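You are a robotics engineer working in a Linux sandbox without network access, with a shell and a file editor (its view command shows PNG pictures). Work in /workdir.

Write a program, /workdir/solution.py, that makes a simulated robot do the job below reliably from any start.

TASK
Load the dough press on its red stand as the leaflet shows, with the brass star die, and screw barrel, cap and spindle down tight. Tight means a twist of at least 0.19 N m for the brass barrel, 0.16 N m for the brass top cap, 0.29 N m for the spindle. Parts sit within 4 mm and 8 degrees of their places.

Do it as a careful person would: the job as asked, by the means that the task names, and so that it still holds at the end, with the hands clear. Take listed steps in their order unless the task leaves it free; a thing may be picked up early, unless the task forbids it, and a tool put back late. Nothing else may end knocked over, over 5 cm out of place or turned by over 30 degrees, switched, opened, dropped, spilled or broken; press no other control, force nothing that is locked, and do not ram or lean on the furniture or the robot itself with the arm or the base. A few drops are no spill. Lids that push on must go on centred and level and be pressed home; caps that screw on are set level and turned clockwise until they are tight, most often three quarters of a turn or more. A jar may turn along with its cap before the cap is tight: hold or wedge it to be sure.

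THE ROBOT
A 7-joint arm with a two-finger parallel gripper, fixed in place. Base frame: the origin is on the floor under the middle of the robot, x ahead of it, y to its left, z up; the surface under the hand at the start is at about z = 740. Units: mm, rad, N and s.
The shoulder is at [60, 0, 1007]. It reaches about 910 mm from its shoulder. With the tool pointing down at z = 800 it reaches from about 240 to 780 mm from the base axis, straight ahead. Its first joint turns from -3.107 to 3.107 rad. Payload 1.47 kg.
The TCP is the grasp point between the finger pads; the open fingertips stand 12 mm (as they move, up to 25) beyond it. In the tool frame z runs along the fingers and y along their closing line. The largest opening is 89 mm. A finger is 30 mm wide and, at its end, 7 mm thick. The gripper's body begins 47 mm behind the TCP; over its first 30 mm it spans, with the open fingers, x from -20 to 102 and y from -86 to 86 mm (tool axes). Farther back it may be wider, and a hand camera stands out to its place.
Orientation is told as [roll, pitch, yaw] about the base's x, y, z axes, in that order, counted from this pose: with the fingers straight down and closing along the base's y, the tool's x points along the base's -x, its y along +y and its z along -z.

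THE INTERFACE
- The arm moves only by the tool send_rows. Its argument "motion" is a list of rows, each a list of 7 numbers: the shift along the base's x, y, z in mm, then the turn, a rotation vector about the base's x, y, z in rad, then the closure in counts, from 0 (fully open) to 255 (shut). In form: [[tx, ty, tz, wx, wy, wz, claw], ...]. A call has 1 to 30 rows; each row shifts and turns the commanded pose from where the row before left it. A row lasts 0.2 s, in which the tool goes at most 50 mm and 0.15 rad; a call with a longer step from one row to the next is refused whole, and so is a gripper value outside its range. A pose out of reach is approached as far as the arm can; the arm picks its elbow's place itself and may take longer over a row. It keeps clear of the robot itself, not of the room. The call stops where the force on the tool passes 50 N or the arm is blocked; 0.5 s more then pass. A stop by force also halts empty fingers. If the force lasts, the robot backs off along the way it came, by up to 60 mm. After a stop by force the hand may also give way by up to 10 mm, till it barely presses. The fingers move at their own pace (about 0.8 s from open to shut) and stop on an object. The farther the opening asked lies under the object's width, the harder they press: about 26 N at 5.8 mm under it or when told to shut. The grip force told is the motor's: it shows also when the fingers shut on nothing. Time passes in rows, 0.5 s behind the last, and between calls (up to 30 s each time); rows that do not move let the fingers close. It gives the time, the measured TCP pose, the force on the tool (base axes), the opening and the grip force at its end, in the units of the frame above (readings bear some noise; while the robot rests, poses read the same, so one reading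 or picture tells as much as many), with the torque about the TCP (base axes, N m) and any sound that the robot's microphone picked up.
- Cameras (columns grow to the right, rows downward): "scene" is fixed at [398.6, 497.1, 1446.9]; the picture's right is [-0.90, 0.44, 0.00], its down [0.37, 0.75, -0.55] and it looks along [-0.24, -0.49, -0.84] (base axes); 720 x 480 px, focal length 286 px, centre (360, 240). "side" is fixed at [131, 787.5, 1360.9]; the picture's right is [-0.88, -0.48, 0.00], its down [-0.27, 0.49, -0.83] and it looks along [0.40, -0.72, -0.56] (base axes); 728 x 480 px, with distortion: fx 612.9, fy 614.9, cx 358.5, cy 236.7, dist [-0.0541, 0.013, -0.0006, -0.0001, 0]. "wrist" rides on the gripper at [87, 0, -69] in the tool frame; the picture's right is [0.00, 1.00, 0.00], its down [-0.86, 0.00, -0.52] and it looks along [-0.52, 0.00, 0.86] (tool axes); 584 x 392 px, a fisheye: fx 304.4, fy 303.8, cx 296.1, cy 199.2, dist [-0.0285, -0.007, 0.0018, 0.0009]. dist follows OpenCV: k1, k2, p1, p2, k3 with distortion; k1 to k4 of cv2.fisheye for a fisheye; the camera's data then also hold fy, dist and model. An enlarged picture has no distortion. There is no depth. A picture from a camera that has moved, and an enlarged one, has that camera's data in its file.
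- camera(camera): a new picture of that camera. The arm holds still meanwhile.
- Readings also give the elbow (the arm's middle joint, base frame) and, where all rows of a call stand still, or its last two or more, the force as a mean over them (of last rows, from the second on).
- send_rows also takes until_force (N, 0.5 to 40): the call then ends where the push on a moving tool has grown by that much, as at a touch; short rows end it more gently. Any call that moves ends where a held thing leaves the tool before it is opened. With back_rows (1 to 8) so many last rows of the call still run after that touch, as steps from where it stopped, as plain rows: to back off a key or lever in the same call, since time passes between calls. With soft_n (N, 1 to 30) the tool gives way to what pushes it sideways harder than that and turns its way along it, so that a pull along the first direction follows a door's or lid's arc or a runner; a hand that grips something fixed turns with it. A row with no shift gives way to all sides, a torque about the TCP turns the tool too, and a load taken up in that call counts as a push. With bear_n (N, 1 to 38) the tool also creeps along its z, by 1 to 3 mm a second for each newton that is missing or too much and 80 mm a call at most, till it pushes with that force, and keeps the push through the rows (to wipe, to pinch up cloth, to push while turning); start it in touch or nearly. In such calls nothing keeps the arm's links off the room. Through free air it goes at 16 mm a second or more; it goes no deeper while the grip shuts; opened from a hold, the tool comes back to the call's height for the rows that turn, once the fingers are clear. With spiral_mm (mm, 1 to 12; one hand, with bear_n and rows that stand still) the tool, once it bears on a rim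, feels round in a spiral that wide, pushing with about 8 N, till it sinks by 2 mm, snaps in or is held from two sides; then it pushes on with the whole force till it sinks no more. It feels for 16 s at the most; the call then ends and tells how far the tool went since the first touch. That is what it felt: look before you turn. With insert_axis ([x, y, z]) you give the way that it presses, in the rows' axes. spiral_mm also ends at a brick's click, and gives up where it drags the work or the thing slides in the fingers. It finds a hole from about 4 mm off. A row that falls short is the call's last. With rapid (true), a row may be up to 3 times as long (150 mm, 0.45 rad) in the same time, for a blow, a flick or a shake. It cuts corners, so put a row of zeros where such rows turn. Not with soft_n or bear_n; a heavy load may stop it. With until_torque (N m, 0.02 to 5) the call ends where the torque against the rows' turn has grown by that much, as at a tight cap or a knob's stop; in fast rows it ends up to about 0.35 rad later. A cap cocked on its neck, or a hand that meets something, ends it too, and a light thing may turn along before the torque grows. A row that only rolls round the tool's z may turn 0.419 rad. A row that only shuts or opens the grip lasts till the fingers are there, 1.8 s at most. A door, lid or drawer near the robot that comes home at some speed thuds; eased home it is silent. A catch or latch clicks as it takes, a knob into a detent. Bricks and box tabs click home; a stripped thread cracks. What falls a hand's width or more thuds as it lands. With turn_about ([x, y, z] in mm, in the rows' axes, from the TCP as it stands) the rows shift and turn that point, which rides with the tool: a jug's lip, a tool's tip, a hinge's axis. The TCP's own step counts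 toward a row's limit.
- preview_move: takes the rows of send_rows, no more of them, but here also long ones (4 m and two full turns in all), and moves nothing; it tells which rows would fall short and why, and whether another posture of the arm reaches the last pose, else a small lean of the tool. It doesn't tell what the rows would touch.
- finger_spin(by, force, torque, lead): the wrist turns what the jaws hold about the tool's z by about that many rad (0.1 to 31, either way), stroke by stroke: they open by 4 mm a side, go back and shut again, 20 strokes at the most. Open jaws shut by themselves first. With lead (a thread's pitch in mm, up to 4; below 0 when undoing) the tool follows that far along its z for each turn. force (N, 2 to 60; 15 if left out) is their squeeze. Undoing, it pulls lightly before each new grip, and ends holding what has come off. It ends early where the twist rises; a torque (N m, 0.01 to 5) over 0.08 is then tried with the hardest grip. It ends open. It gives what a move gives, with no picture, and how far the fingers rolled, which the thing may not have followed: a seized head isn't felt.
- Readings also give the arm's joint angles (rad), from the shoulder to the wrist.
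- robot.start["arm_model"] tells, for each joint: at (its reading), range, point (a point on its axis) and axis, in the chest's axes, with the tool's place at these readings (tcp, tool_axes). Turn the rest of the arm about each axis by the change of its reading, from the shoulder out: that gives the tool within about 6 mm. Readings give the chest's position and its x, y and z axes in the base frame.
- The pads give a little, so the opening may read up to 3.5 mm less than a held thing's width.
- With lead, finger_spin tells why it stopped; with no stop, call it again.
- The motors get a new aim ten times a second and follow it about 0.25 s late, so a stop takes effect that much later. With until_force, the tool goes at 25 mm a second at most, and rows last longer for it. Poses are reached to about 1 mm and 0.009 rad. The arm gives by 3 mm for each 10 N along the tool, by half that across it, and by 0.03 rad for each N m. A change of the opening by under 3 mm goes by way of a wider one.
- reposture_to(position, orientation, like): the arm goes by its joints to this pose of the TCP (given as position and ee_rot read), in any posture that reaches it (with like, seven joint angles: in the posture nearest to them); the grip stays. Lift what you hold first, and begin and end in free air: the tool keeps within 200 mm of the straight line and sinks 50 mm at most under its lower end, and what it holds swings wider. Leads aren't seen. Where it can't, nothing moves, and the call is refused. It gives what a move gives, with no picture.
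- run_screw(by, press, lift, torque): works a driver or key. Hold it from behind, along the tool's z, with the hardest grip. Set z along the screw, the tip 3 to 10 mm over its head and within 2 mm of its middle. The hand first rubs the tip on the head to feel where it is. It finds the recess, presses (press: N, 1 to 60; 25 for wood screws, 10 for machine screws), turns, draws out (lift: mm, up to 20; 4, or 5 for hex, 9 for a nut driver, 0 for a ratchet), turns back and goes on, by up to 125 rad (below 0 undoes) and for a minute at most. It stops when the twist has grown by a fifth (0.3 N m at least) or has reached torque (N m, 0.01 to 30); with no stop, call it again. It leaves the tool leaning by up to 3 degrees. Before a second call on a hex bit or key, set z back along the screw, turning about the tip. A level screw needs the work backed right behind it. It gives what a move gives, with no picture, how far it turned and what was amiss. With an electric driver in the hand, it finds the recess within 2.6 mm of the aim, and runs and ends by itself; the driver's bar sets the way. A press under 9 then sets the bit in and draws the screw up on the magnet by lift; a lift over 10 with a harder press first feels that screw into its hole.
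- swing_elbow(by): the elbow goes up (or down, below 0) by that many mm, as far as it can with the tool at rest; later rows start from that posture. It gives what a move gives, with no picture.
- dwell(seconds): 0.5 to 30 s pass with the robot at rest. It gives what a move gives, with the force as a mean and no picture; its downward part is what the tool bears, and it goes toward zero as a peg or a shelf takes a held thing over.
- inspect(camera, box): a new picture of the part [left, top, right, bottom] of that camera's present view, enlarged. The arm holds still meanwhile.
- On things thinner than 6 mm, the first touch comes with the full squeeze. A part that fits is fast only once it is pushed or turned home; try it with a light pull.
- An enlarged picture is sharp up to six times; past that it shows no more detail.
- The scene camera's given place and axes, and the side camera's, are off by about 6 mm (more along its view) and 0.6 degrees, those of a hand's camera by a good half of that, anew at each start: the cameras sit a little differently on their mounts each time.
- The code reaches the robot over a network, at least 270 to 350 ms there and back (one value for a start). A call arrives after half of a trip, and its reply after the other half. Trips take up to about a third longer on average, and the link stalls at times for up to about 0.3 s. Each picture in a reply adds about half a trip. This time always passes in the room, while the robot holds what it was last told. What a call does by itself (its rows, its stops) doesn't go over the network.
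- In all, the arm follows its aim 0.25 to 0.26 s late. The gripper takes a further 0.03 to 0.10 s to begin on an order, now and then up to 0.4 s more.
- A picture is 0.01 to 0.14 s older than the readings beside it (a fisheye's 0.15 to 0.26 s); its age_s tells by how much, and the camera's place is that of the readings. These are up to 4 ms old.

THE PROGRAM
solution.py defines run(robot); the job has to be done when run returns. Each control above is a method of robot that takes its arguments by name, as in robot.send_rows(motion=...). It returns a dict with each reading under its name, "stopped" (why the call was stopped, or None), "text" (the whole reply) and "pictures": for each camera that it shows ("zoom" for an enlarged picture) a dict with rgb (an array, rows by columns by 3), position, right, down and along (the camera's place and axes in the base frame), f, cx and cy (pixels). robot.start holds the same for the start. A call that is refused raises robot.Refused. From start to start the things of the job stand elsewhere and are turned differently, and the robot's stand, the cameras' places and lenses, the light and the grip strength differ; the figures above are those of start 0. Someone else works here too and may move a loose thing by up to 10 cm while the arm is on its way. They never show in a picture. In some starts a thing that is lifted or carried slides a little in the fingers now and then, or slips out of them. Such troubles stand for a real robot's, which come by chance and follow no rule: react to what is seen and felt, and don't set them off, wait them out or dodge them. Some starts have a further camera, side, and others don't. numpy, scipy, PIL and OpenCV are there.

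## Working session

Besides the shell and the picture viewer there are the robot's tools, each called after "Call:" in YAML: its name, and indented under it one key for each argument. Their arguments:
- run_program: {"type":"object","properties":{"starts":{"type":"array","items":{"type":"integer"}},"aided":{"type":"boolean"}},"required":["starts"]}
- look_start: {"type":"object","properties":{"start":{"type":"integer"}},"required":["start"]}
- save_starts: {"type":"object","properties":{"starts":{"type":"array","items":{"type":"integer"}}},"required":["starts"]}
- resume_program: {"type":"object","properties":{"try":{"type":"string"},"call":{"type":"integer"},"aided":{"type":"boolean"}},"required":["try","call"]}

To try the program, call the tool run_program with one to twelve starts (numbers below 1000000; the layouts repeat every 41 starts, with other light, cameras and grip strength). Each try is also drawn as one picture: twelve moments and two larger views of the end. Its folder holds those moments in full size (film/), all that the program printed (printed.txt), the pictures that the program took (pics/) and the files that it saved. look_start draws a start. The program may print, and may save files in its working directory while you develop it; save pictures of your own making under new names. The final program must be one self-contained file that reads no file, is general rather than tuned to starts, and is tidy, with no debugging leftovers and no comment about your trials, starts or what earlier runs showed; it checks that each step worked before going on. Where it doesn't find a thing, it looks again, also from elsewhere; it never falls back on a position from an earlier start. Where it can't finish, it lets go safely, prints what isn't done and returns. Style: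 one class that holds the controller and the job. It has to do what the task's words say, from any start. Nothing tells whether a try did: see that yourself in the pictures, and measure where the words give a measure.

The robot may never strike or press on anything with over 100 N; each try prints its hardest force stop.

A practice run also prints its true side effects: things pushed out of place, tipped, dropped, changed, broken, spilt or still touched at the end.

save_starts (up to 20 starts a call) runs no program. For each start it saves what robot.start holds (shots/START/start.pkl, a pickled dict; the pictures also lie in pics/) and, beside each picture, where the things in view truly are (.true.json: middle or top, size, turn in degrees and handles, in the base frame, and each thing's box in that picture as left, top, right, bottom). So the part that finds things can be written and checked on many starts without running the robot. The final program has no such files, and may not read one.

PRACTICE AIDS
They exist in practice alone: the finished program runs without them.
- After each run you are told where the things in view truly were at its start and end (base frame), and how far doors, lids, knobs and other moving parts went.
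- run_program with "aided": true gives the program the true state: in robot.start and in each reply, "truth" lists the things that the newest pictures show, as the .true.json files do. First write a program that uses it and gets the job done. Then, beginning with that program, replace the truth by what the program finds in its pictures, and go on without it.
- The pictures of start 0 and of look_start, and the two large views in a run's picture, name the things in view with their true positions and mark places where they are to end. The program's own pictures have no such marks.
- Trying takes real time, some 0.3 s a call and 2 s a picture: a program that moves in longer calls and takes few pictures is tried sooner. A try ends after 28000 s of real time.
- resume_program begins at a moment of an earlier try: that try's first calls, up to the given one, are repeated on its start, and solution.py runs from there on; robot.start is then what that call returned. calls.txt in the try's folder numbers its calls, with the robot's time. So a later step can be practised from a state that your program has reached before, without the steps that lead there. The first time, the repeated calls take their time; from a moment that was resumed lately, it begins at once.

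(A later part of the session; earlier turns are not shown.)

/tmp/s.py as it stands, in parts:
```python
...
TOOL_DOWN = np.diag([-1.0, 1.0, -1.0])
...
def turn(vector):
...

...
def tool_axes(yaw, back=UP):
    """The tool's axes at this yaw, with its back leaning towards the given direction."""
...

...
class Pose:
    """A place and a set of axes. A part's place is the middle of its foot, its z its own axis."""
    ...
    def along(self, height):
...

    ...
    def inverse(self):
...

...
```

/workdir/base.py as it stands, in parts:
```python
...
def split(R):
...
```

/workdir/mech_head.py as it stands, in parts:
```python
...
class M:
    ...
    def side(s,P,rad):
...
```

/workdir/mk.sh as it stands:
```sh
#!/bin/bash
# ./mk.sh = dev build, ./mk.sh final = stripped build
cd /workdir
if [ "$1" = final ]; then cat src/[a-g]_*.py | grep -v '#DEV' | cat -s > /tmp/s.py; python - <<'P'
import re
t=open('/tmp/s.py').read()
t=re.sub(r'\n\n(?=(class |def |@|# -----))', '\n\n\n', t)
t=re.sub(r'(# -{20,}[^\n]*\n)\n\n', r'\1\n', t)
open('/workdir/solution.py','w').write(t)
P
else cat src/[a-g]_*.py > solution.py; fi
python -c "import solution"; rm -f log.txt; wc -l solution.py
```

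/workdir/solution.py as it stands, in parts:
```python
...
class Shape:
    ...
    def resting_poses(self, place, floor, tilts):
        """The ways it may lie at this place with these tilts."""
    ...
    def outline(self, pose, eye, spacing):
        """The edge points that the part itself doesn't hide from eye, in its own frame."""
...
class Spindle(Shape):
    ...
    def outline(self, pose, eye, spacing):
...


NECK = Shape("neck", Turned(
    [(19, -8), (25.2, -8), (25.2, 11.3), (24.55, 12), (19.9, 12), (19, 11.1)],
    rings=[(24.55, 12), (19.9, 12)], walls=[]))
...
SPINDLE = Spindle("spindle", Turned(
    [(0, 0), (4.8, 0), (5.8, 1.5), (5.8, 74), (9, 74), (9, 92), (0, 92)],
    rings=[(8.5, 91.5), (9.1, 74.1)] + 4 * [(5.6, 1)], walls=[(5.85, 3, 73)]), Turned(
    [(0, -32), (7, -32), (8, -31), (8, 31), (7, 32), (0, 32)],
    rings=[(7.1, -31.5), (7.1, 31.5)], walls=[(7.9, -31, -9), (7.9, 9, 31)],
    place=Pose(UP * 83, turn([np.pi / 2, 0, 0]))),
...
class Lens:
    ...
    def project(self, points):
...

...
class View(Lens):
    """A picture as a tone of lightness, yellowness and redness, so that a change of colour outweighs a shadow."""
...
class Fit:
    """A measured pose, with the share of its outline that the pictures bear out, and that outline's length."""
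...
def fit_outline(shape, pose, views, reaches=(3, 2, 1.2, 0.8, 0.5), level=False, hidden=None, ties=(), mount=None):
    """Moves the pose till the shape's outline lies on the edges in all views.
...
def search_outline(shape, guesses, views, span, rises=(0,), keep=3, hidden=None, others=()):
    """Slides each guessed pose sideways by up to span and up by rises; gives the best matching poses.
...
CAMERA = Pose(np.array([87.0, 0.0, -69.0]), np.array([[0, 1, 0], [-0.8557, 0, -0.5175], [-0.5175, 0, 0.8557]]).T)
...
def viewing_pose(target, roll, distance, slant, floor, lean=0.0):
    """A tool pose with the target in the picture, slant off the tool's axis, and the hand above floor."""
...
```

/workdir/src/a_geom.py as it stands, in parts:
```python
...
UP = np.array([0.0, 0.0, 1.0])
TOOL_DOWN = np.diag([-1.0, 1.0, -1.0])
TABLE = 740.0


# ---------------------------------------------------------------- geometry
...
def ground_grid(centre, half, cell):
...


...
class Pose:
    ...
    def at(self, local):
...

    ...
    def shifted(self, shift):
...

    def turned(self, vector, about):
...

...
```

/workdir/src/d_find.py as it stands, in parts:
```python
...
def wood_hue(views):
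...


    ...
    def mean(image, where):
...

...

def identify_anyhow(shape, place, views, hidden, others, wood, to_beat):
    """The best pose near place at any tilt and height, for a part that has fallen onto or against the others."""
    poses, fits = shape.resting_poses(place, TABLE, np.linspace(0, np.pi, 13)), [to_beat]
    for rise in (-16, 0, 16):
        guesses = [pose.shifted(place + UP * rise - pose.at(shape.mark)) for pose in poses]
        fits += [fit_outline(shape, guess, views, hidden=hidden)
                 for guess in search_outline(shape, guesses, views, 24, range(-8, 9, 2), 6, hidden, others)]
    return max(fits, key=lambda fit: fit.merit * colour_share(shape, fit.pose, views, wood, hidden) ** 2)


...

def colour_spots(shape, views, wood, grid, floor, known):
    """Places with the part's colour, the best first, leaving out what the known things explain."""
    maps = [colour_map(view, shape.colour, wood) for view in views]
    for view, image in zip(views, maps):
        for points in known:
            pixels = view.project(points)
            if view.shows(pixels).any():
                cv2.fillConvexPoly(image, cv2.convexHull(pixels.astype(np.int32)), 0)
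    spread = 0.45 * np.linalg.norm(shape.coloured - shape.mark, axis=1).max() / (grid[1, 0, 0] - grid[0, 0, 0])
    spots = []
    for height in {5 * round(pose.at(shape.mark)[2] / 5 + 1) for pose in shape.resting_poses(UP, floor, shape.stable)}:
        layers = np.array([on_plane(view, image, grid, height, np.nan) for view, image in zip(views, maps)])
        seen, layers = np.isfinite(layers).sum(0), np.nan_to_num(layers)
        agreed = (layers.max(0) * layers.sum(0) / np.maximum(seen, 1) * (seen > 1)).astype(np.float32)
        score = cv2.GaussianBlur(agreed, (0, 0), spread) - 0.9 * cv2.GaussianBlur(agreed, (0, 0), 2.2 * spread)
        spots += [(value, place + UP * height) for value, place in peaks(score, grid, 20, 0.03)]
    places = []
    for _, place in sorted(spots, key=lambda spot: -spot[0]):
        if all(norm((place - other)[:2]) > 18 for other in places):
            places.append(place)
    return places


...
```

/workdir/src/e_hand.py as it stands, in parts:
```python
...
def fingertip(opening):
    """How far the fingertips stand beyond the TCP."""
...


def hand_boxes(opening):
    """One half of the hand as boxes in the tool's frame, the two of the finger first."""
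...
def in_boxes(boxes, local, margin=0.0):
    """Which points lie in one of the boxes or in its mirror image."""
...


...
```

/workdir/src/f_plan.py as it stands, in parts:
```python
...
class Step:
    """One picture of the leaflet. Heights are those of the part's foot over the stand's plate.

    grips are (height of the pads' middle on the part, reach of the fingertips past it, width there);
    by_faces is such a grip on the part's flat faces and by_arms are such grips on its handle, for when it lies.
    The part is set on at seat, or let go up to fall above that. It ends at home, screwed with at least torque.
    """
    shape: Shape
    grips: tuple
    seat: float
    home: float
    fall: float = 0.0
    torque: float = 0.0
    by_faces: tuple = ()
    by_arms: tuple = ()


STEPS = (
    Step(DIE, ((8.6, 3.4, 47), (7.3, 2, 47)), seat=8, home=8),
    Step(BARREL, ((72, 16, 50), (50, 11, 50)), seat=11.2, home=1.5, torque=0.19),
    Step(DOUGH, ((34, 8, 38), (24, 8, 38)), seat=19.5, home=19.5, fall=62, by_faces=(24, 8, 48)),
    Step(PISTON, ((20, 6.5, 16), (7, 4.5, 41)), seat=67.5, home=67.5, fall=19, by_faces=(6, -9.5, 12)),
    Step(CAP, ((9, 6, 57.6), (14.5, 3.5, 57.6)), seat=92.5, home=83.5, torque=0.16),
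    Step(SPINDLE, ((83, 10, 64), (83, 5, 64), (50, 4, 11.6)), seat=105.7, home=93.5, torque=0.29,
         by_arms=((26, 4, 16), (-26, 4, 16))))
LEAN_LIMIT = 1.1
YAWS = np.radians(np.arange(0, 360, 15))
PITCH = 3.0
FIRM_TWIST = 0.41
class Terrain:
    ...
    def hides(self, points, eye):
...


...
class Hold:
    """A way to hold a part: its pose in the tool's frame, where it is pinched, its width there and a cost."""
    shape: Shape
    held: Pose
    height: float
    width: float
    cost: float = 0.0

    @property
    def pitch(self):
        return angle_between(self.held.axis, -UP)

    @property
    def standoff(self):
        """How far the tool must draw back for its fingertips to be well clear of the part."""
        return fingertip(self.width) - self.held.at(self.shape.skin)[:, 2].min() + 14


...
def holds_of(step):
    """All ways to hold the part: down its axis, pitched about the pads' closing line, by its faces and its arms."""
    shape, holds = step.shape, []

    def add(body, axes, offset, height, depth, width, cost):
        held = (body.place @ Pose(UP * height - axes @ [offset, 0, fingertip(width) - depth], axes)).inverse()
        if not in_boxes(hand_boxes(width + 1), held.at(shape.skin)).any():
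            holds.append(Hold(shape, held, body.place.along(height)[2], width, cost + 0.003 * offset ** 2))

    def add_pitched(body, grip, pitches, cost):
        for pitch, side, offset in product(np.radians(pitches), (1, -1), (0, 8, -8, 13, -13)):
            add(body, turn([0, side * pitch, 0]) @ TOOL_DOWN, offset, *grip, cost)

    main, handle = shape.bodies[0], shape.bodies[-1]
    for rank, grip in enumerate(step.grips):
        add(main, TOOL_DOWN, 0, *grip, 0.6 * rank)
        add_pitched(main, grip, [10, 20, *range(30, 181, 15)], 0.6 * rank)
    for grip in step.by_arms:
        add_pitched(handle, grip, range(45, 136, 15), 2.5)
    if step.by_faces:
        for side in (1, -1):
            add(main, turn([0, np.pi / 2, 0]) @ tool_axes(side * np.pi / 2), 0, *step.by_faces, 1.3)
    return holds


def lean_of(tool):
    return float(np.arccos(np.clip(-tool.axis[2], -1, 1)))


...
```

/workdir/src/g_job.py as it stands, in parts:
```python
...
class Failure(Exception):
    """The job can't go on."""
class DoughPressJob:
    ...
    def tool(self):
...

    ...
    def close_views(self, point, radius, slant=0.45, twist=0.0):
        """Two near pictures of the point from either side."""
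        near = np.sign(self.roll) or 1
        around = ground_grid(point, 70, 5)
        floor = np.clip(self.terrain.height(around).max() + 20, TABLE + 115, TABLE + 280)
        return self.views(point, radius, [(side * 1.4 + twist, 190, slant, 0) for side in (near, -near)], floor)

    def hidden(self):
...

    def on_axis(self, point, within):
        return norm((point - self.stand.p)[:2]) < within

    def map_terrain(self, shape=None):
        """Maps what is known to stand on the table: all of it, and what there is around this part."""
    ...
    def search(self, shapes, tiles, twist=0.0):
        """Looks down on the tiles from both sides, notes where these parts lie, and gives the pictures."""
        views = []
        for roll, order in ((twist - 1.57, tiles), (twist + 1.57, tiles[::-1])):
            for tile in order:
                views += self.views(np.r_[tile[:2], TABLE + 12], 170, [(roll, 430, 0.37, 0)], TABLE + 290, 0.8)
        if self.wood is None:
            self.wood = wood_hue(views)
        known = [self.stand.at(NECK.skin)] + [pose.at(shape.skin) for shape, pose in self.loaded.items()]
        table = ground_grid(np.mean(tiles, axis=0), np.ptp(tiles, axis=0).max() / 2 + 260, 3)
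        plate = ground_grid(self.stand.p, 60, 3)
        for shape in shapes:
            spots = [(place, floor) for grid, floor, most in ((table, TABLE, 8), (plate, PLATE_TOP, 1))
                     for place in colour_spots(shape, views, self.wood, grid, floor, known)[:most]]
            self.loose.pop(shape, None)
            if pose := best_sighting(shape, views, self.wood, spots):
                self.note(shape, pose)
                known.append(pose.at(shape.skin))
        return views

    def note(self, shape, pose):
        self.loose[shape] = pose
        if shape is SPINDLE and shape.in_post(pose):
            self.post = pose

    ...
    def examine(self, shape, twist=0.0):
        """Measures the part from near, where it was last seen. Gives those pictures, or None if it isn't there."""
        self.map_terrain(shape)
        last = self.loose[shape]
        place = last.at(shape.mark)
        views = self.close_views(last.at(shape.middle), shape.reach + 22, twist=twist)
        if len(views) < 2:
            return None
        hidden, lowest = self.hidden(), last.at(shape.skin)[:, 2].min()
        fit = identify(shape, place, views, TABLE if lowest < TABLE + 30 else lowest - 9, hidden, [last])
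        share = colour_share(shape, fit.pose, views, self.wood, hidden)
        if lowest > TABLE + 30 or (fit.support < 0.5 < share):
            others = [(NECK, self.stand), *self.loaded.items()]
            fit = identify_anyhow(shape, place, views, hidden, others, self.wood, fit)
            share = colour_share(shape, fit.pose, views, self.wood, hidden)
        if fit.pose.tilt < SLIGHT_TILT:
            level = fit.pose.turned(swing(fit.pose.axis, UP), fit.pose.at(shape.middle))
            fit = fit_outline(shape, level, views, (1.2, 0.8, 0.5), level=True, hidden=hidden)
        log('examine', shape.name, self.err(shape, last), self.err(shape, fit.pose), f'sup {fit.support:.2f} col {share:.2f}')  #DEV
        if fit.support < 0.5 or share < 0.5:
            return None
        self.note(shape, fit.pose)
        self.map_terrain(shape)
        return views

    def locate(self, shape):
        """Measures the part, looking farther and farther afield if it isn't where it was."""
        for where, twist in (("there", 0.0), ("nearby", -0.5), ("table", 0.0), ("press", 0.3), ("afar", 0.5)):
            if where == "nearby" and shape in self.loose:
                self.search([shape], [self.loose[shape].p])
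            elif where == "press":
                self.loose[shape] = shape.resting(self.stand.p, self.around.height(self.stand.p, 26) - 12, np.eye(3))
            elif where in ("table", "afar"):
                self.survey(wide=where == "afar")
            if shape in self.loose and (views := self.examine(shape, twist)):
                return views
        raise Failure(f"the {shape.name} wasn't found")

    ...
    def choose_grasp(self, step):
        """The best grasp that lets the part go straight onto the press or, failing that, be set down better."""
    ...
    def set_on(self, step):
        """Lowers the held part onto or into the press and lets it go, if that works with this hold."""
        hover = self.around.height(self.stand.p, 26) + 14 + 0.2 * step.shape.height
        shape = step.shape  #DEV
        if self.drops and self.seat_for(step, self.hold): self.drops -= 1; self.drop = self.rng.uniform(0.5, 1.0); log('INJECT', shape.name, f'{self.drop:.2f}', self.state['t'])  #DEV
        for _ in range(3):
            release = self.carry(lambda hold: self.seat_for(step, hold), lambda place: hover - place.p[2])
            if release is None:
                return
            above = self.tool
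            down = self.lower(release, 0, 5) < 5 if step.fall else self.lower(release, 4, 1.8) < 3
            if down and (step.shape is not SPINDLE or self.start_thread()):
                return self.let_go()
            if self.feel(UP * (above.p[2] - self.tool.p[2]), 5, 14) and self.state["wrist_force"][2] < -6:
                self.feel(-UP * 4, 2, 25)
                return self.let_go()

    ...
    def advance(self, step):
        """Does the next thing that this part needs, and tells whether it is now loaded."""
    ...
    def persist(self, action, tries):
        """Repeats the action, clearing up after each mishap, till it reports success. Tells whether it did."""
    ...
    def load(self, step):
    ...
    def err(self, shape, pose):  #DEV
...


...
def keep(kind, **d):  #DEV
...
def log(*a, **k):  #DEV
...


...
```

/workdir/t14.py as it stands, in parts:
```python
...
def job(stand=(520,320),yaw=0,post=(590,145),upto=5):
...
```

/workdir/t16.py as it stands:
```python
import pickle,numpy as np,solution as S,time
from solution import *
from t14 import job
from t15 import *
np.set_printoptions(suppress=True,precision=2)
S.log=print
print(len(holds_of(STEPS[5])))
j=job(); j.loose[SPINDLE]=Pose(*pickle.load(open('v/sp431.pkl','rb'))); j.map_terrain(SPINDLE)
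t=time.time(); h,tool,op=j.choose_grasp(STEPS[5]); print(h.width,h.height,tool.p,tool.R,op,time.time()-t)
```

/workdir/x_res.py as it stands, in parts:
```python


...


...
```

View /workdir/v/sheet.png

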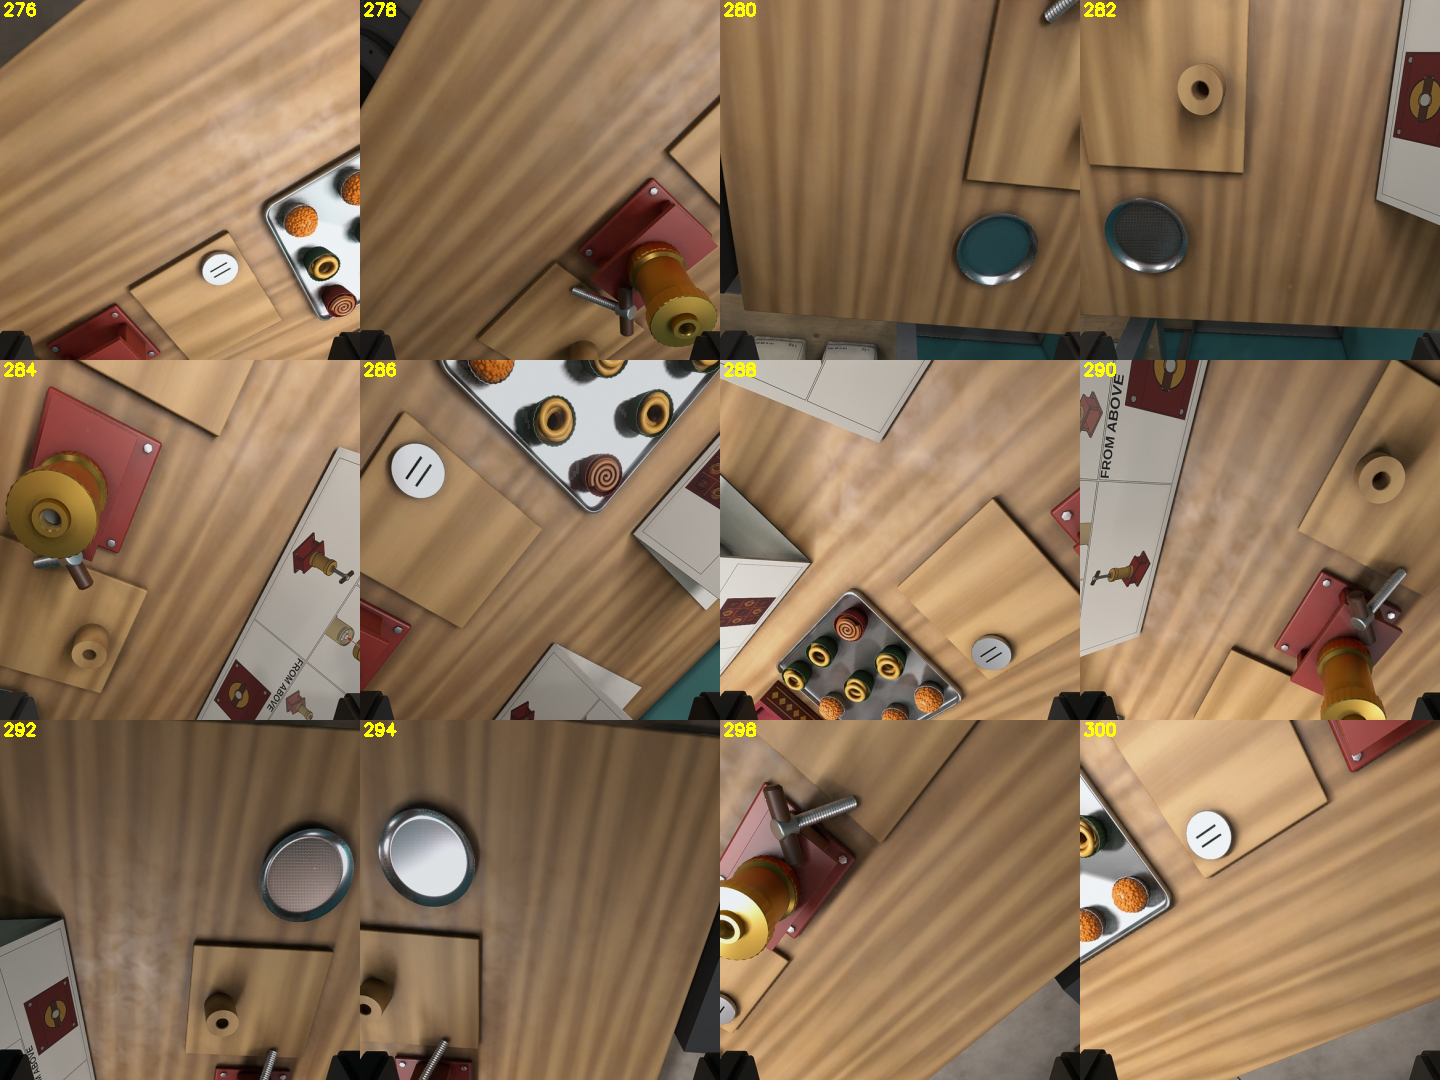

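```bash
cd /workdir; python - <<'P'
def rep(f,a,b):
    t=open(f).read(); assert t.count(a)==1,(f,a,t.count(a)); open(f,'w').write(t.replace(a,b))
f='src/d_find.py'
rep(f,'''def identify_anyhow(shape, place, views, hidden, others, wood, to_beat):
    """The best pose near place at any tilt and height, for a part that has fallen onto or against the others."""
    poses, fits = shape.resting_poses(place, TABLE, np.linspace(0, np.pi, 13)), [to_beat]
    for rise in (-16, 0, 16):
        guesses = [pose.shifted(place + UP * rise - pose.at(shape.mark)) for pose in poses]
        fits += [fit_outline(shape, guess, views, hidden=hidden)
                 for guess in search_outline(shape, guesses, views, 24, range(-8, 9, 2), 6, hidden, others)]
    return max''','''def identify_anyhow(shape, places, views, hidden, others, wood, to_beat):
    """The best pose near these places at any tilt, for a part that has fallen onto or against the others."""
    poses, fits, rises = shape.resting_poses(UP, TABLE, np.linspace(0, np.pi, 13)), [to_beat], range(-8, 9, 2)
    for place in places:
        guesses = [pose.shifted(place - pose.at(shape.mark)) for pose in poses]
        guesses = search_outline(shape, guesses, views, 24, rises, 6, hidden, others)
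        if len(shape.bodies) > 1:
            guesses = [guess.turned(guess.axis * roll, guess.p) for guess, roll in product(guesses, YAWS[:12])]
            guesses = search_outline(shape, guesses, views, 10, rises, 6, hidden, others)
        fits += [fit_outline(shape, guess, views, hidden=hidden) for guess in guesses]
    return max''')
rep(f,'''def colour_spots(shape, views, wood, grid, floor, known):
    """Places with the part's colour, the best first, leaving out what the known things explain."""''','''def colour_spots(shape, views, wood, grid, floors, known):
    """Places on these floors with the part's colour, the best first, leaving out what the known things explain."""''')
rep(f,'''    spots = []
    for height in {5 * round(pose.at(shape.mark)[2] / 5 + 1) for pose in shape.resting_poses(UP, floor, shape.stable)}:
''','''    spots, poses = [], shape.resting_poses(UP, 0, shape.stable)
    for height in {5 * round((floor + pose.at(shape.mark)[2]) / 5 + 1) for floor, pose in product(floors, poses)}:
''')
rep('src/f_plan.py','''YAWS = np.radians(np.arange(0, 360, 15))
''','')
rep('src/a_geom.py','''TABLE = 740.0
''','''TABLE = 740.0
YAWS = np.radians(np.arange(0, 360, 15))
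''')
g='src/g_job.py'
rep(g,'''colour_spots(shape, views, self.wood, grid, floor, known)''','''colour_spots(shape, views, self.wood, grid, [floor], known)''')
rep(g,'''        """Two near pictures of the point from either side."""
        near = np.sign(self.roll) or 1
        around = ground_grid(point, 70, 5)
        floor = np.clip(self.terrain.height(around).max() + 20, TABLE + 115, TABLE + 280)
        return self.views(point, radius, [(side * 1.4 + twist, 190, slant, 0) for side in (near, -near)], floor)
''','''        """Two near pictures of the point from either side, taken from where little stands in the way."""
        near = np.sign(self.roll) or 1
        floor = np.clip(self.terrain.height(ground_grid(point, 70, 5)).max() + 20, TABLE + 115, TABLE + 280)
        patch = ground_grid(point, radius / 2, radius / 6).reshape(-1, 3) + UP * point[2]

        def blocked(station):
            pose = viewing_pose(point, *station[:3], floor)
            return round(3 * self.around.hides(patch, pose.at(CAMERA.p)).mean()) if pose else 4

        pairs = [[(side * 1.4 + twist + more, 190, slant, 0) for side in (near, -near)] for more in (0, 0.7, -0.7)]
        return self.views(point, radius, min(pairs, key=lambda pair: max(map(blocked, pair))), floor)
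''')
rep(g,'''        known = [self.stand.at(NECK.skin)] + [pose.at(shape.skin) for shape, pose in self.loaded.items()]
''','''        known = [pose.at(shape.skin) for shape, pose in self.press]
''')
rep(g,'''    def on_axis(self, point, within):''','''    @property
    def press(self):
        """What the press consists of so far, as (shape, pose)."""
        return [(NECK, self.stand), *self.loaded.items()]

    def on_axis(self, point, within):''')
rep(g,'''            others = [(NECK, self.stand), *self.loaded.items()]
            fit = identify_anyhow(shape, place, views, hidden, others, self.wood, fit)
''','''            fit = identify_anyhow(shape, place + np.outer((-16, 0, 16), UP), views, hidden, self.press, self.wood, fit)
''')
rep(g,'''    def note(self, shape, pose):''','''    def search_propped(self, shape, place):
        """Looks from all round for the part near this place, where it may lie on something or lean against it."""
        self.map_terrain(shape)
        stations = [(roll, 400, 0.4, 0) for roll in (-2.3, -0.8, 0.8, 2.3)]
        views = self.views(np.r_[place[:2], TABLE + 40], 150, stations, TABLE + 290, 0.8)
        things = [(other, pose) for other, pose in [*self.press, *self.loose.items()] if other is not shape]
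        known = [pose.at(other.skin) for other, pose in things]
        spots = colour_spots(shape, views, self.wood, ground_grid(place, 150, 3), TABLE + np.arange(0, 110, 10), known)
        fit = identify_anyhow(shape, spots[:3], views, self.around.hides, things, self.wood, Fit(self.stand))
        log('propped', np.array(spots[:3]).tolist(), f'{fit.support:.2f}', self.err(shape, fit.pose))  #DEV
        if fit.support > 0.4:
            self.loose[shape] = fit.pose

    def note(self, shape, pose):''')
rep(g,'''        for where, twist in (("there", 0.0), ("nearby", -0.5), ("table", 0.0), ("press", 0.3), ("afar", 0.5)):
            if where == "nearby" and shape in self.loose:
                self.search([shape], [self.loose[shape].p])
''','''        last = self.loose.get(shape, self.stand).p
        for where, twist in {"there": 0, "nearby": -0.5, "table": 0, "propped": 0, "press": 0.3, "afar": 0.5}.items():
            if where == "nearby" and shape in self.loose:
                self.search([shape], [last])
            elif where == "propped":
                self.search_propped(shape, last)
''')
P
./mk.sh; cat > t19.py <<'P'
import json,cv2,numpy as np,time,solution as S
from solution import *
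from t14 import job
np.set_printoptions(suppress=True,precision=2)
d='runs/043_start431/pics/'
mount=np.array([-1.50605, 0.98085, -1.64292, -0.00288, -0.00122, -0.00532])
def V(n,blur=.8):
    p=json.load(open(d+f'{n:03}_zoom.json')); p['rgb']=cv2.imread(d+f'{n:03}_zoom.png')[...,::-1].copy(); return View(p,mount,blur)
views=[V(n) for n in (278,284,290,298)]
j=job((519.9,320.55)); j.wood=wood_hue(views); j.views=lambda *a:views; j.truth={}; S.log=print
t=time.time(); j.search_propped(SPINDLE,np.array([560,230,750.])); print(time.time()-t)
p=j.loose[SPINDLE]; print(p.at(SPINDLE.middle),p.R)
ims=[]
for v in views:
    im=v.rgb[...,::-1].copy()
    for x in v.outline(SPINDLE,p,1.0)[1]: cv2.circle(im,np.round(x).astype(int),1,(0,255,0),-1)
    c=v.project(p.at(SPINDLE.middle)).astype(int); im=cv2.copyMakeBorder(im,200,200,200,200,0)[c[1]:c[1]+400,c[0]:c[0]+400]; ims.append(im)
cv2.imwrite('v/o.png',np.hstack(ims))
j.map_terrain(SPINDLE); t=time.time(); h,tool,op=j.choose_grasp(STEPS[5]); print(h.width,h.height,tool.p,tool.R,op,time.time()-t)
P
python t19.py
```

```text
1757 solution.py
propped [[518.0, 269.0, 815.0], [539.0, 260.0, 785.0], [542.0, 239.0, 880.0]] 0.88 [522. 242. 787.] t42
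37.54245066642761
[522.31 242.15 787.12] [[-0.56  0.74  0.37]
 [-0.5  -0.66  0.55]
 [ 0.65  0.13  0.75]]Traceback (most recent call last):
  File "/workdir/t19.py", line 19, in <module>
    j.map_terrain(SPINDLE); t=time.time(); h,tool,op=j.choose_grasp(STEPS[5]); print(h.width,h.height,tool.p,tool.R,op,time.time()-t)
                                                     ~~~~~~~~~~~~~~^^^^^^^^^^
  File "/workdir/solution.py", line 1418, in choose_grasp
    raise Mishap(f"the fingers can't get at the {shape.name}")
solution.Mishap: the fingers can't get at the spindle
```

View /workdir/v/o.png

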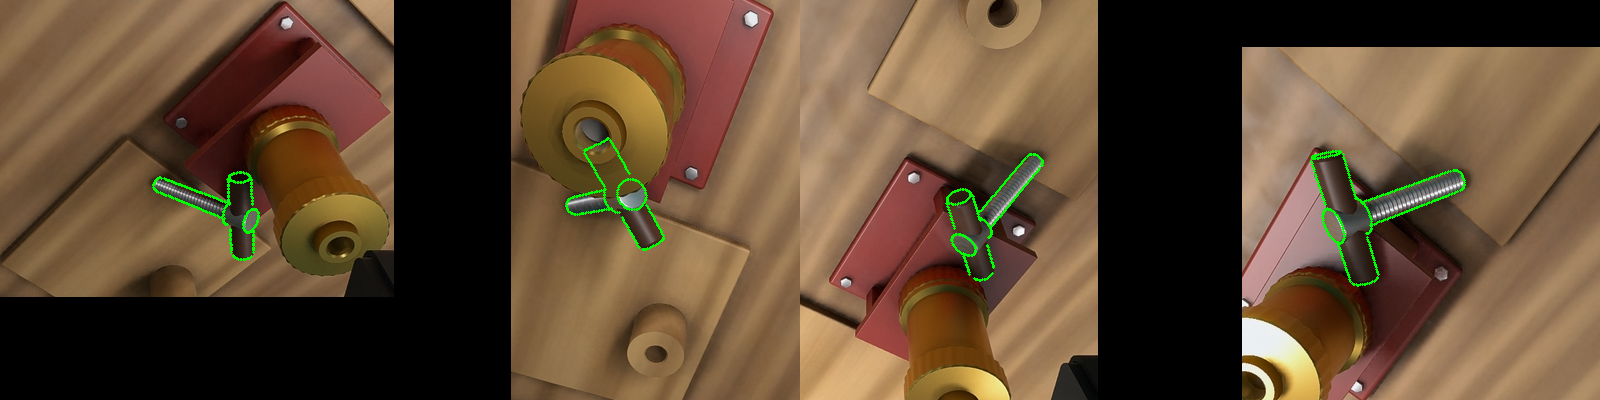

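```bash
cd /workdir; python - <<'P'
def rep(f,a,b):
    t=open(f).read(); assert t.count(a)==1,(f,a,t.count(a)); open(f,'w').write(t.replace(a,b))
f='src/f_plan.py'
rep(f,'''    by_faces is such a grip on the part's flat faces and by_arms are such grips on its handle, for when it lies.
''','''    by_faces is such a grip on the part's flat faces, for when it lies;
    by_bars are (body, grip) on round bars, which can be taken from any side, for when it has fallen awkwardly.
''')
rep(f,'''    by_arms: tuple = ()
''','''    by_bars: tuple = ()
''')
rep(f,'''         by_arms=((26, 4, 16), (-26, 4, 16))))''','''         by_bars=((0, (50, 4, 11.6)), (1, (26, 4, 16)), (1, (-26, 4, 16)))))''')
t=open(f).read()
a=t.index('    """All ways to hold the part'); b=t.index('def lean_of')
t=t[:a]+'''    """All ways to hold the part: down its axis, pitched about the pads' closing line, by its faces and its bars."""
    shape, holds = step.shape, []

    def add(axes, offset, height, depth, width, cost, body=0):
        place = shape.bodies[body].place
        held = (place @ Pose(UP * height - axes @ [offset, 0, fingertip(width) - depth], axes)).inverse()
        if not in_boxes(hand_boxes(width + 1), held.at(shape.skin)).any():
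            holds.append(Hold(shape, held, place.along(height)[2], width, cost + 0.003 * offset ** 2))

    for rank, grip in enumerate(step.grips):
        add(TOOL_DOWN, 0, *grip, 0.6 * rank)
        for pitch, side, offset in product(np.radians([10, 20, *range(30, 181, 15)]), (1, -1), (0, 8, -8, 13, -13)):
            add(turn([0, side * pitch, 0]) @ TOOL_DOWN, offset, *grip, 0.6 * rank)
    for (body, grip), roll, pitch, offset in product(step.by_bars, YAWS, YAWS[3:10], (0, 10, -10)):
        add(turn(UP * roll) @ turn([0, pitch, 0]) @ TOOL_DOWN, offset, *grip, 2.5, body)
    if step.by_faces:
        for side in (1, -1):
            add(turn([0, np.pi / 2, 0]) @ tool_axes(side * np.pi / 2), 0, *step.by_faces, 1.3)
    return holds


'''+t[b:]
open(f,'w').write(t)
P
./mk.sh; python t16.py; python t19.py | tail -5
```

```text
1755 solution.py
1208
grasp hold 2.50 lean 0.11 open 36 via 1.53 crowd 0.3 risk 0.00 [491.98   0.61  -1.28]
16 83.0 [609.44 224.02 773.56] [[-0.03  1.    0.08]
 [ 1.    0.02  0.08]
 [ 0.08  0.08 -0.99]] 36 20.579691886901855
 [ 0.65  0.13  0.75]]
grasp hold 2.50 lean 0.47 open 36 via None crowd 0.0 risk 0.00 [611.61   1.65   1.29]
16 83.0 [563.6  250.05 837.11] [[ 0.66 -0.64 -0.39]
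 [-0.74 -0.63 -0.22]
 [-0.11  0.44 -0.89]] 36 12.464334726333618
```

```bash
cd /workdir; python - <<'P'
def rep(f,a,b):
    t=open(f).read(); assert t.count(a)==1,(f,a,t.count(a)); open(f,'w').write(t.replace(a,b))
rep('src/f_plan.py','''    for (body, grip), roll, pitch, offset in product(step.by_bars, YAWS, YAWS[3:10], (0, 10, -10)):
        add(turn(UP * roll) @ turn([0, pitch, 0]) @ TOOL_DOWN, offset, *grip, 2.5, body)
''','''    for (body, grip), roll in product(step.by_bars, np.radians(range(-90, 91, 15))):
        for pitch, side, offset in product(np.radians(range(45, 136, 15)), (1, -1), (0, 10, -10)):
            add(turn(UP * roll) @ turn([0, side * pitch, 0]) @ TOOL_DOWN, offset, *grip, 2.5, body)
''')
P
./mk.sh; python t19.py | tail -4; cat x_res.py >> solution.py
```

```text
1756 solution.py
grasp hold 2.50 lean 0.44 open 36 via 0 crowd 0.0 risk 0.00 [573.     1.41  -2.1 ]
16 83.0 [563.75 242.49 837.39] [[-0.62  0.67 -0.4 ]
 [ 0.69  0.71  0.14]
 [ 0.38 -0.19 -0.91]] 36 52.928714752197266
```

Call:
resume_program:
  try: "042_start431"
  call: 232
  aided: true

```text
start 431: the program ran to its end; ended at 1298 s after 256 calls; force stops 0; side effects: none; picture: runs/044_start431/film.png
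truly, at the start (base frame, mm): brass star die middle [660.0, 342.0, 746.0], turned -142.0 degrees; dough roll middle [704.0, 7.0, 764.0], turned -59.0 degrees; white piston middle [338.0, 139.0, 753.0], turned 78.0 degrees; brass barrel middle [406.0, 374.0, 787.0], turned 176.0 degrees; brass top cap middle [414.0, 270.0, 752.0], turned -140.0 degrees; spindle middle [590.0, 145.0, 796.0], turned -90.0 degrees; spindle board middle [545.0, 145.0, 765.0], turned -90.0 degrees; die board middle [545.0, 485.0, 745.0], turned -90.0 degrees; steel ribbon die middle [495.0, 527.0, 755.0], turned -90.0 degrees; steel saucer middle [515.0, -25.0, 746.0], turned 90.0 degrees
truly, at the end (base frame, mm): brass barrel middle [520.0, 320.0, 851.0], turned 123.0 degrees; brass top cap middle [520.0, 320.0, 899.0], turned -137.0 degrees; spindle middle [520.0, 320.0, 942.0], turned -157.0 degrees; spindle board middle [545.0, 145.0, 765.0], turned -90.0 degrees; die board middle [545.0, 485.0, 745.0], turned -90.0 degrees; steel ribbon die middle [495.0, 527.0, 755.0], turned -90.0 degrees; press leaflet middle [862.0, 255.0, 873.0], turned -85.0 degrees
```

```bash
cd /workdir; grep -v "^elbow\|TRUTH" runs/044_start431/log.txt | cut -c1-200; grep -h "neck" runs/032*/log.txt | head -2
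```

```text
propped [[522.91, 272.55, 815.0], [549.91, 248.55, 805.0], [492.90999999999997, 275.55, 755.0]] 0.82 [0.4 0.0 -0.5 t42/42]
examine spindle [0.4 0.0 -0.5 t42/42] [0.1 0.3 -0.2 t42/42] sup 0.83 col 0.79
grasp hold 2.50 lean 0.44 open 36 via 0 crowd 0.0 risk 0.00 [573.16   1.41  -2.1 ]
pregrasp [0.1 0.4 0.4 t42/42] 0.87 [0.1 0.3 -0.2 t42/42] 0.85
gripped 15.9 [-0.44 -0.13 -0.03] [-0.6, 0.7, 0.2] [ 0.36  0.72 -0.03  1.38  0.29  1.41 -2.11]
held tied 0.93 0.3 level 0.94 -> [ 0.3  -0.53 -0.76] 0.0 [-0.0 0.5 0.9 t0/0]
set down spindle 0 lean 0.72 [365.18   0.52   1.08] [323.91 400.55   0.  ]
set on short 0.5 [  70.77 -175.21  -51.19] True [-0.2, -0.7, 0.5] 15.9
examine spindle [-0.4 0.1 0.5 t0/0] [-0.2 0.0 -0.4 t0/0] sup 0.84 col 0.61
grasp hold 0.00 lean 0.00 open 78 via None crowd 0.0 risk 0.00 [481.49   0.86  -1.56]
pregrasp [-0.5 0.2 0.1 t0/0] 0.88 [-0.3 -0.1 -0.3 t0/0] 0.87
gripped 64.1 [ 0.36 -0.24  0.93] [-0.2, -0.3, 0.1] [ 0.29  0.41 -0.02  1.88  0.01  0.85 -1.57]
held tied 0.93 0.4 level 0.92 -> [ 0.09 -0.1  -0.06] 0.0 [-0.3 0.2 0.2 t1/1]
set on short -0.1 [ -0.4    0.09 105.64] True [-1.1, -0.7, -0.1] 64.1
thread 4.5 rise 0.0 [0.37, -3.02, -0.09] [ -0.52  -1.02 103.34] 2.445
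thread 4.5 rise 0.0 [0.89, -2.1, -2.9] [ -0.57  -1.2  103.34] 2.445
thread 4.5 rise 0.0 [1.78, -1.64, -5.84] [ -0.57  -1.2  103.34] 2.447
on press spindle [-0.23  0.3   9.69] tilt 0.4 sup 0.84 col 0.68 [-0.3 0.9 -0.1 t0/0]
  0.88:0.12   0.91:0.17   0.94:0.12   0.97:0.15   0.99:0.13   1.03:0.18   1.05:0.15   1.08:0.14   1.11:0.19   1.14:0.22   1.17:0.20   1.20:0.16   1.23:0.24   1.26:0.22   1.29:0.23   1.32:0.24   1.34:0
on press spindle [-0.23  0.3  -0.27] tilt 0.4 sup 0.85 col 0.59 [-0.3 0.8 -1.0 t0/0]
LOADED spindle 1295.1 cpu 139 wall 484
neck [520.42 220.21 802.24] 0.9954856634140015 [-1.43 -3.76  4.17  0.    0.01 -0.01]
neck [ 629.04 -177.38  802.6 ] 0.9814637899398804 [-0.88 -0.31  3.13  0.    0.   -0.  ]
```

```bash
cd /workdir; cat > x_drop.py <<'P'


class Dropper(DoughPressJob):
    N = {'spindle': 5}

    def load(self, step):
        shape = step.shape
        self.tried.clear()
        self.drops = self.N.get(shape.name.split()[-1], 0)
        if not self.persist(lambda: self.advance(step), 14 + 8 * self.drops):
            raise Failure(f"the {shape.name} couldn't be loaded")
        log('LOADED', shape.name, self.state['t'], f'cpu {time.process_time():.0f} wall {time.time() - T0:.0f}')
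        self.loaded[shape] = self.loose.pop(shape)

    def choose_grasp(self, step):
        try:
            return super().choose_grasp(step)
        except Mishap:
            self.stuck = getattr(self, 'stuck', 0) + 1
            keep('stuck', shape=step.shape.name, stand=(self.stand.p, self.stand.R), post=self.post and self.post.p, rough=self.rough.astype(np.float16), bare=self.bare, loose={s.name: (p.p, p.R) for s, p in self.loose.items()})
            if self.stuck > 2:
                raise Failure('stuck')
            raise


def run(robot):
    np.set_printoptions(suppress=True, precision=2, linewidth=200)
    Dropper(robot).run()
P
sed -i 's/self.drop = self.rng.uniform(0.5, 1.0)/self.drop = self.rng.uniform(0.4, 1.0)/' src/g_job.py; ./mk.sh; cat x_drop.py >> solution.py
```

```text
1756 solution.py
```

Call:
run_program:
  starts: [451,454,460,464,469,477]
  aided: true

```text
start 451: the program ran to its end; ended at 2973 s after 1029 calls; force stops 0; side effects: none; picture: runs/045_start451/film.png
truly, at the start (base frame, mm): brass star die middle [436.0, 300.0, 746.0], turned 157.0 degrees; dough roll middle [718.0, 173.0, 764.0], turned -61.0 degrees; white piston middle [640.0, 288.0, 759.0], turned 49.0 degrees; brass barrel middle [731.0, 351.0, 767.0], turned -116.0 degrees; brass top cap middle [468.0, 20.0, 762.0], turned -176.0 degrees; spindle middle [551.0, 87.0, 796.0], turned -102.0 degrees; steel saucer middle [565.0, -75.0, 746.0], turned 90.0 degrees; spindle board middle [507.0, 97.0, 765.0], turned -102.0 degrees; rice flour tin middle [350.0, -490.0, 1008.0], turned 90.0 degrees
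truly, at the end (base frame, mm): brass star die middle [571.0, 270.0, 816.0], turned 144.0 degrees; dough roll middle [569.0, 270.0, 846.0], turned -42.0 degrees; white piston middle [570.0, 271.0, 883.0], turned 58.0 degrees; brass barrel middle [570.0, 270.0, 851.0], turned -66.0 degrees; brass top cap middle [570.0, 270.0, 899.0], turned -154.0 degrees; spindle middle [570.0, 270.0, 942.0], turned -153.0 degrees; spindle board middle [507.0, 96.0, 765.0], turned -102.0 degrees; die board middle [575.0, 448.0, 745.0], turned -94.0 degrees; steel ribbon die middle [527.0, 493.0, 755.0], turned -94.0 degrees
Trying again: the spindle slipped out.
Trying again: the spindle slipped out.
Trying again: the spindle slipped out.
Trying again: the spindle slipped out.
Trying again: the spindle slipped out.
Trying again: the spindle slipped out.
Trying again: the fingers met something beside the spindle.
Trying again: the spindle slipped out.
Trying again: the spindle slipped out.
Trying again: the spindle isn't where it was.
Trying again: the fingers can't get at the spindle.
Trying again: the spindle slipped out.
Trying again: the spindle doesn't go into its post.
Trying again: the spindle slipped out.
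Trying again: the spindle slipped out.
Trying again: the spindle slipped out.
The press is loaded and screwed tight.

start 454: the program ran to its end; ended at 1245 s after 436 calls; force stops 0; side effects: none; picture: runs/045_start454/film.png
truly, at the start (base frame, mm): brass star die middle [451.0, 17.0, 746.0], turned -151.0 degrees; dough roll middle [476.0, -180.0, 764.0], turned 84.0 degrees; white piston middle [782.0, 110.0, 753.0], turned 7.0 degrees; brass barrel middle [457.0, 117.0, 787.0], turned -69.0 degrees; brass top cap middle [759.0, -174.0, 752.0], turned -27.0 degrees; spindle middle [690.0, -55.0, 796.0], turned -90.0 degrees; steel ribbon die middle [595.0, 327.0, 755.0], turned -90.0 degrees; orange laddu middle [590.0, 440.0, 763.0], turned -176.0 degrees; die board middle [645.0, 285.0, 745.0], turned -90.0 degrees
truly, at the end (base frame, mm): brass star die middle [620.0, 121.0, 816.0], turned -128.0 degrees; dough roll middle [618.0, 122.0, 846.0], turned 123.0 degrees; white piston middle [619.0, 120.0, 883.0], turned 8.0 degrees; brass barrel middle [620.0, 120.0, 851.0], turned -106.0 degrees; brass top cap middle [620.0, 120.0, 898.0], turned -17.0 degrees; spindle middle [690.0, -53.0, 796.0], turned 0.0 degrees; orange laddu middle [590.0, 440.0, 763.0], turned -176.0 degrees; orange laddu middle [590.0, 513.0, 763.0], turned 137.0 degrees; orange laddu middle [590.0, 586.0, 763.0], turned 90.0 degrees; steel ribbon die middle [595.0, 327.0, 755.0], turned -90.0 degrees; cup of fried rings middle [663.0, 440.0, 760.0], turned -35.0 degrees; cup of fried rings middle [663.0, 513.0, 760.0], turned -82.0 degrees; square steel tray middle [663.0, 513.0, 746.0], turned -90.0 degrees; orange laddu middle [663.0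, 586.0, 763.0], turned -129.0 degrees; die board middle [645.0, 285.0, 745.0], turned -90.0 degrees; cup of fried coils middle [736.0, 440.0, 760.0], turned 106.0 degrees
Trying again: the spindle slipped out.
Stopped, as the spindle wasn't found. Not done: spindle.

start 460: the program ran to its end; ended at 1345 s after 438 calls; force stops 0; side effects: dp spindle was dropped, not set down; picture: runs/045_start460/film.png
truly, at the start (base frame, mm): brass star die middle [648.0, 368.0, 746.0], turned -3.0 degrees; dough roll middle [679.0, 24.0, 764.0], turned -4.0 degrees; white piston middle [685.0, 291.0, 753.0], turned 143.0 degrees; brass barrel middle [696.0, 487.0, 787.0], turned 22.0 degrees; brass top cap middle [298.0, 107.0, 752.0], turned 18.0 degrees; spindle middle [597.0, 137.0, 796.0], turned -93.0 degrees; steel saucer middle [515.0, -25.0, 746.0], turned 90.0 degrees; spindle board middle [552.0, 140.0, 765.0], turned -93.0 degrees
truly, at the end (base frame, mm): brass star die middle [520.0, 321.0, 816.0], turned -9.0 degrees; dough roll middle [520.0, 321.0, 846.0], turned 21.0 degrees; white piston middle [521.0, 320.0, 883.0], turned 135.0 degrees; brass barrel middle [520.0, 320.0, 851.0], turned -24.0 degrees; brass top cap middle [520.0, 320.0, 898.0], turned 39.0 degrees; spindle middle [555.0, 291.0, 756.0], turned 7.0 degrees; die board middle [545.0, 485.0, 745.0], turned -90.0 degrees; steel ribbon die middle [495.0, 527.0, 755.0], turned -90.0 degrees; cup of fried rings middle [563.0, 640.0, 760.0], turned -35.0 degrees; orange laddu middle [490.0, 640.0, 763.0], turned -176.0 degrees; spindle board middle [553.0, 138.0, 765.0], turned -94.0 degrees; cup of fried coils middle [636.0, 640.0, 760.0], turned 106.0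 degrees; cup of fried rings middle [563.0, 713.0, 760.0], turned -82.0 degrees; orange laddu middle [490.0, 713.0, 763.0], turned 137.0 degrees; press leaflet middle [861.0, 208.0, 873.0], turned -91.0 degrees; square steel tray middle [563.0, 713.0, 746.0], turned -90.0 degrees
Trying again: the spindle slipped out.
Trying again: the spindle slipped out.
Trying again: the spindle slipped out.
Trying again: the fingers can't get at the spindle.
Trying again: the fingers can't get at the spindle.
Stopped, as stuck. Not done: spindle.

start 464: the program ran to its end; ended at 2543 s after 936 calls; force stops 0; side effects: dp spindle was dropped, not set down; picture: runs/045_start464/film.png
truly, at the start (base frame, mm): brass star die middle [587.0, 477.0, 756.0], turned -56.0 degrees; dough roll middle [306.0, 16.0, 764.0], turned -13.0 degrees; white piston middle [600.0, -96.0, 753.0], turned -15.0 degrees; brass barrel middle [616.0, 570.0, 792.0], turned 173.0 degrees; brass top cap middle [600.0, 348.0, 757.0], turned 136.0 degrees; spindle middle [504.0, 138.0, 796.0], turned -115.0 degrees; spindle board middle [463.0, 157.0, 765.0], turned -115.0 degrees; die board middle [514.0, 499.0, 745.0], turned -100.0 degrees; steel ribbon die middle [472.0, 549.0, 755.0], turned -100.0 degrees; orange laddu middle [490.0, 640.0, 763.0], turned -176.0 degrees; cup of fried rings middle [563.0, 640.0, 760.0], turned -35.0 degrees
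truly, at the end (base frame, mm): brass star die middle [519.0, 320.0, 816.0], turned -74.0 degrees; dough roll middle [520.0, 321.0, 846.0], turned 21.0 degrees; white piston middle [519.0, 320.0, 883.0], turned 43.0 degrees; brass barrel middle [520.0, 320.0, 851.0], turned 134.0 degrees; brass top cap middle [520.0, 320.0, 899.0], turned 123.0 degrees; spindle middle [520.0, 320.0, 942.0], turned -153.0 degrees; spindle board middle [465.0, 154.0, 765.0], turned -116.0 degrees; die board middle [514.0, 499.0, 745.0], turned -100.0 degrees; steel ribbon die middle [472.0, 549.0, 755.0], turned -100.0 degrees
Trying again: the brass top cap isn't where it was.
Trying again: the spindle slipped out.
Trying again: the arm didn't get there (out of reach).
Trying again: the arm didn't get there (out of reach).
Trying again: the spindle slipped out.
Trying again: the spindle isn't where it was.
Trying again: the spindle slipped out.
Trying again: the spindle slipped out.
Trying again: the spindle slipped out.
Trying again: the spindle slipped out.
The press is loaded and screwed tight.

start 469: the program ran to its end; ended at 965 s after 345 calls; force stops 0; side effects: none; picture: runs/045_start469/film.png
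truly, at the start (base frame, mm): brass star die middle [715.0, 135.0, 746.0], turned 28.0 degrees; dough roll middle [666.0, 47.0, 764.0], turned 73.0 degrees; white piston middle [663.0, -221.0, 753.0], turned 154.0 degrees; brass barrel middle [639.0, 313.0, 792.0], turned -15.0 degrees; brass top cap middle [440.0, -79.0, 752.0], turned -116.0 degrees; spindle middle [640.0, -105.0, 796.0], turned -90.0 degrees; steel saucer middle [565.0, -275.0, 746.0], turned 90.0 degrees; spindle board middle [595.0, -105.0, 765.0], turned -90.0 degrees
truly, at the end (base frame, mm): brass star die middle [570.0, 70.0, 816.0], turned 8.0 degrees; dough roll middle [568.0, 70.0, 846.0], turned 65.0 degrees; white piston middle [570.0, 71.0, 883.0], turned -177.0 degrees; brass barrel middle [570.0, 70.0, 851.0], turned -45.0 degrees; brass top cap middle [570.0, 70.0, 899.0], turned -94.0 degrees; spindle middle [570.0, 70.0, 942.0], turned -39.0 degrees; die board middle [554.0, 232.0, 745.0], turned -92.0 degrees; spindle board middle [595.0, -105.0, 765.0], turned -90.0 degrees; steel ribbon die middle [506.0, 276.0, 755.0], turned -92.0 degrees; press leaflet middle [821.0, -174.0, 873.0], turned -92.0 degrees
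Trying again: the brass star die slipped out.
Trying again: the spindle slipped out.
The press is loaded and screwed tight.

start 477: the program ran to its end; ended at 1949 s after 703 calls; force stops 0; side effects: dp spindle was dropped, not set down; picture: runs/045_start477/film.png
truly, at the start (base frame, mm): brass star die middle [329.0, 435.0, 756.0], turned 0.0 degrees; dough roll middle [807.0, 357.0, 764.0], turned 17.0 degrees; white piston middle [664.0, 41.0, 753.0], turned -114.0 degrees; brass barrel middle [603.0, 512.0, 787.0], turned -72.0 degrees; brass top cap middle [443.0, 350.0, 752.0], turned 15.0 degrees; spindle middle [668.0, 378.0, 796.0], turned -45.0 degrees; spindle board middle [636.0, 346.0, 765.0], turned -45.0 degrees; steel saucer middle [735.0, 205.0, 746.0], turned 135.0 degrees
truly, at the end (base frame, mm): brass star die middle [495.0, 453.0, 816.0], turned -19.0 degrees; dough roll middle [494.0, 452.0, 846.0], turned 21.0 degrees; white piston middle [495.0, 452.0, 883.0], turned -65.0 degrees; brass barrel middle [495.0, 453.0, 851.0], turned -102.0 degrees; brass top cap middle [495.0, 453.0, 898.0], turned 8.0 degrees; spindle middle [669.0, 382.0, 796.0], turned -165.0 degrees; spindle board middle [637.0, 349.0, 765.0], turned -45.0 degrees; steel saucer middle [735.0, 205.0, 746.0], turned 135.0 degrees; press leaflet middle [762.0, 661.0, 873.0], turned -39.0 degrees
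in: the spindle doesn't go into its post.
Trying again: the spindle slipped out.
Trying again: the spindle slipped out.
Trying again: the spindle slipped out.
Trying again: the spindle slipped out.
Trying again: the spindle slipped out.
Trying again: the arm didn't get there (out of reach).
Trying again: the arm didn't get there (out of reach).
Trying again: the arm didn't get there (out of reach).
Trying again: the arm didn't get there (out of reach).
Trying again: the arm didn't get there (out of reach).
Trying again: the arm didn't get there (out of reach).
Trying again: the arm didn't get there (out of reach).
Trying again: the arm didn't get there (out of reach).
Trying again: the arm didn't get there (out of reach).
Trying again: the arm didn't get there (out of reach).
Trying again: the arm didn't get there (out of reach).
Trying again: the arm didn't get there (out of reach).
Trying again: the arm didn't get there (out of reach).
Trying again: the arm didn't get there (out of reach).
Trying again: the arm didn't get there (out of reach).
Trying again: the arm didn't get there (out of reach).
Trying again: the arm didn't get there (out of reach).
Trying again: the arm didn't get there (out of reach).
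Trying again: the arm didn't get there (out of reach).
Trying again: the arm didn't get there (out of reach).
Trying again: the arm didn't get there (out of reach).
Trying again: the arm didn't get there (out of reach).
Trying again: the arm didn't get there (out of reach).
Trying again: the arm didn't get there (out of reach).
Trying again: the arm didn't get there (out of reach).
Trying again: the arm didn't get there (out of reach).
Trying again: the arm didn't get there (out of reach).
Trying again: the arm didn't get there (out of reach).
Trying again: the arm didn't get there (out of reach).
Trying again: the arm didn't get there (out of reach).
Trying again: the arm didn't get there (out of reach).
Trying again: the arm didn't get there (out of reach).
Trying again: the arm didn't get there (out of reach).
Trying again: the arm didn't get there (out of reach).
Trying again: the arm didn't get there (out of reach).
Trying again: the arm didn't get there (out of reach).
Trying again: the arm didn't get there (out of reach).
Trying again: the arm didn't get there (out of reach).
Trying again: the arm didn't get there (out of reach).
Trying again: the arm didn't get there (out of reach).
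Stopped, as the spindle couldn't be loaded. Not done: spindle.
```

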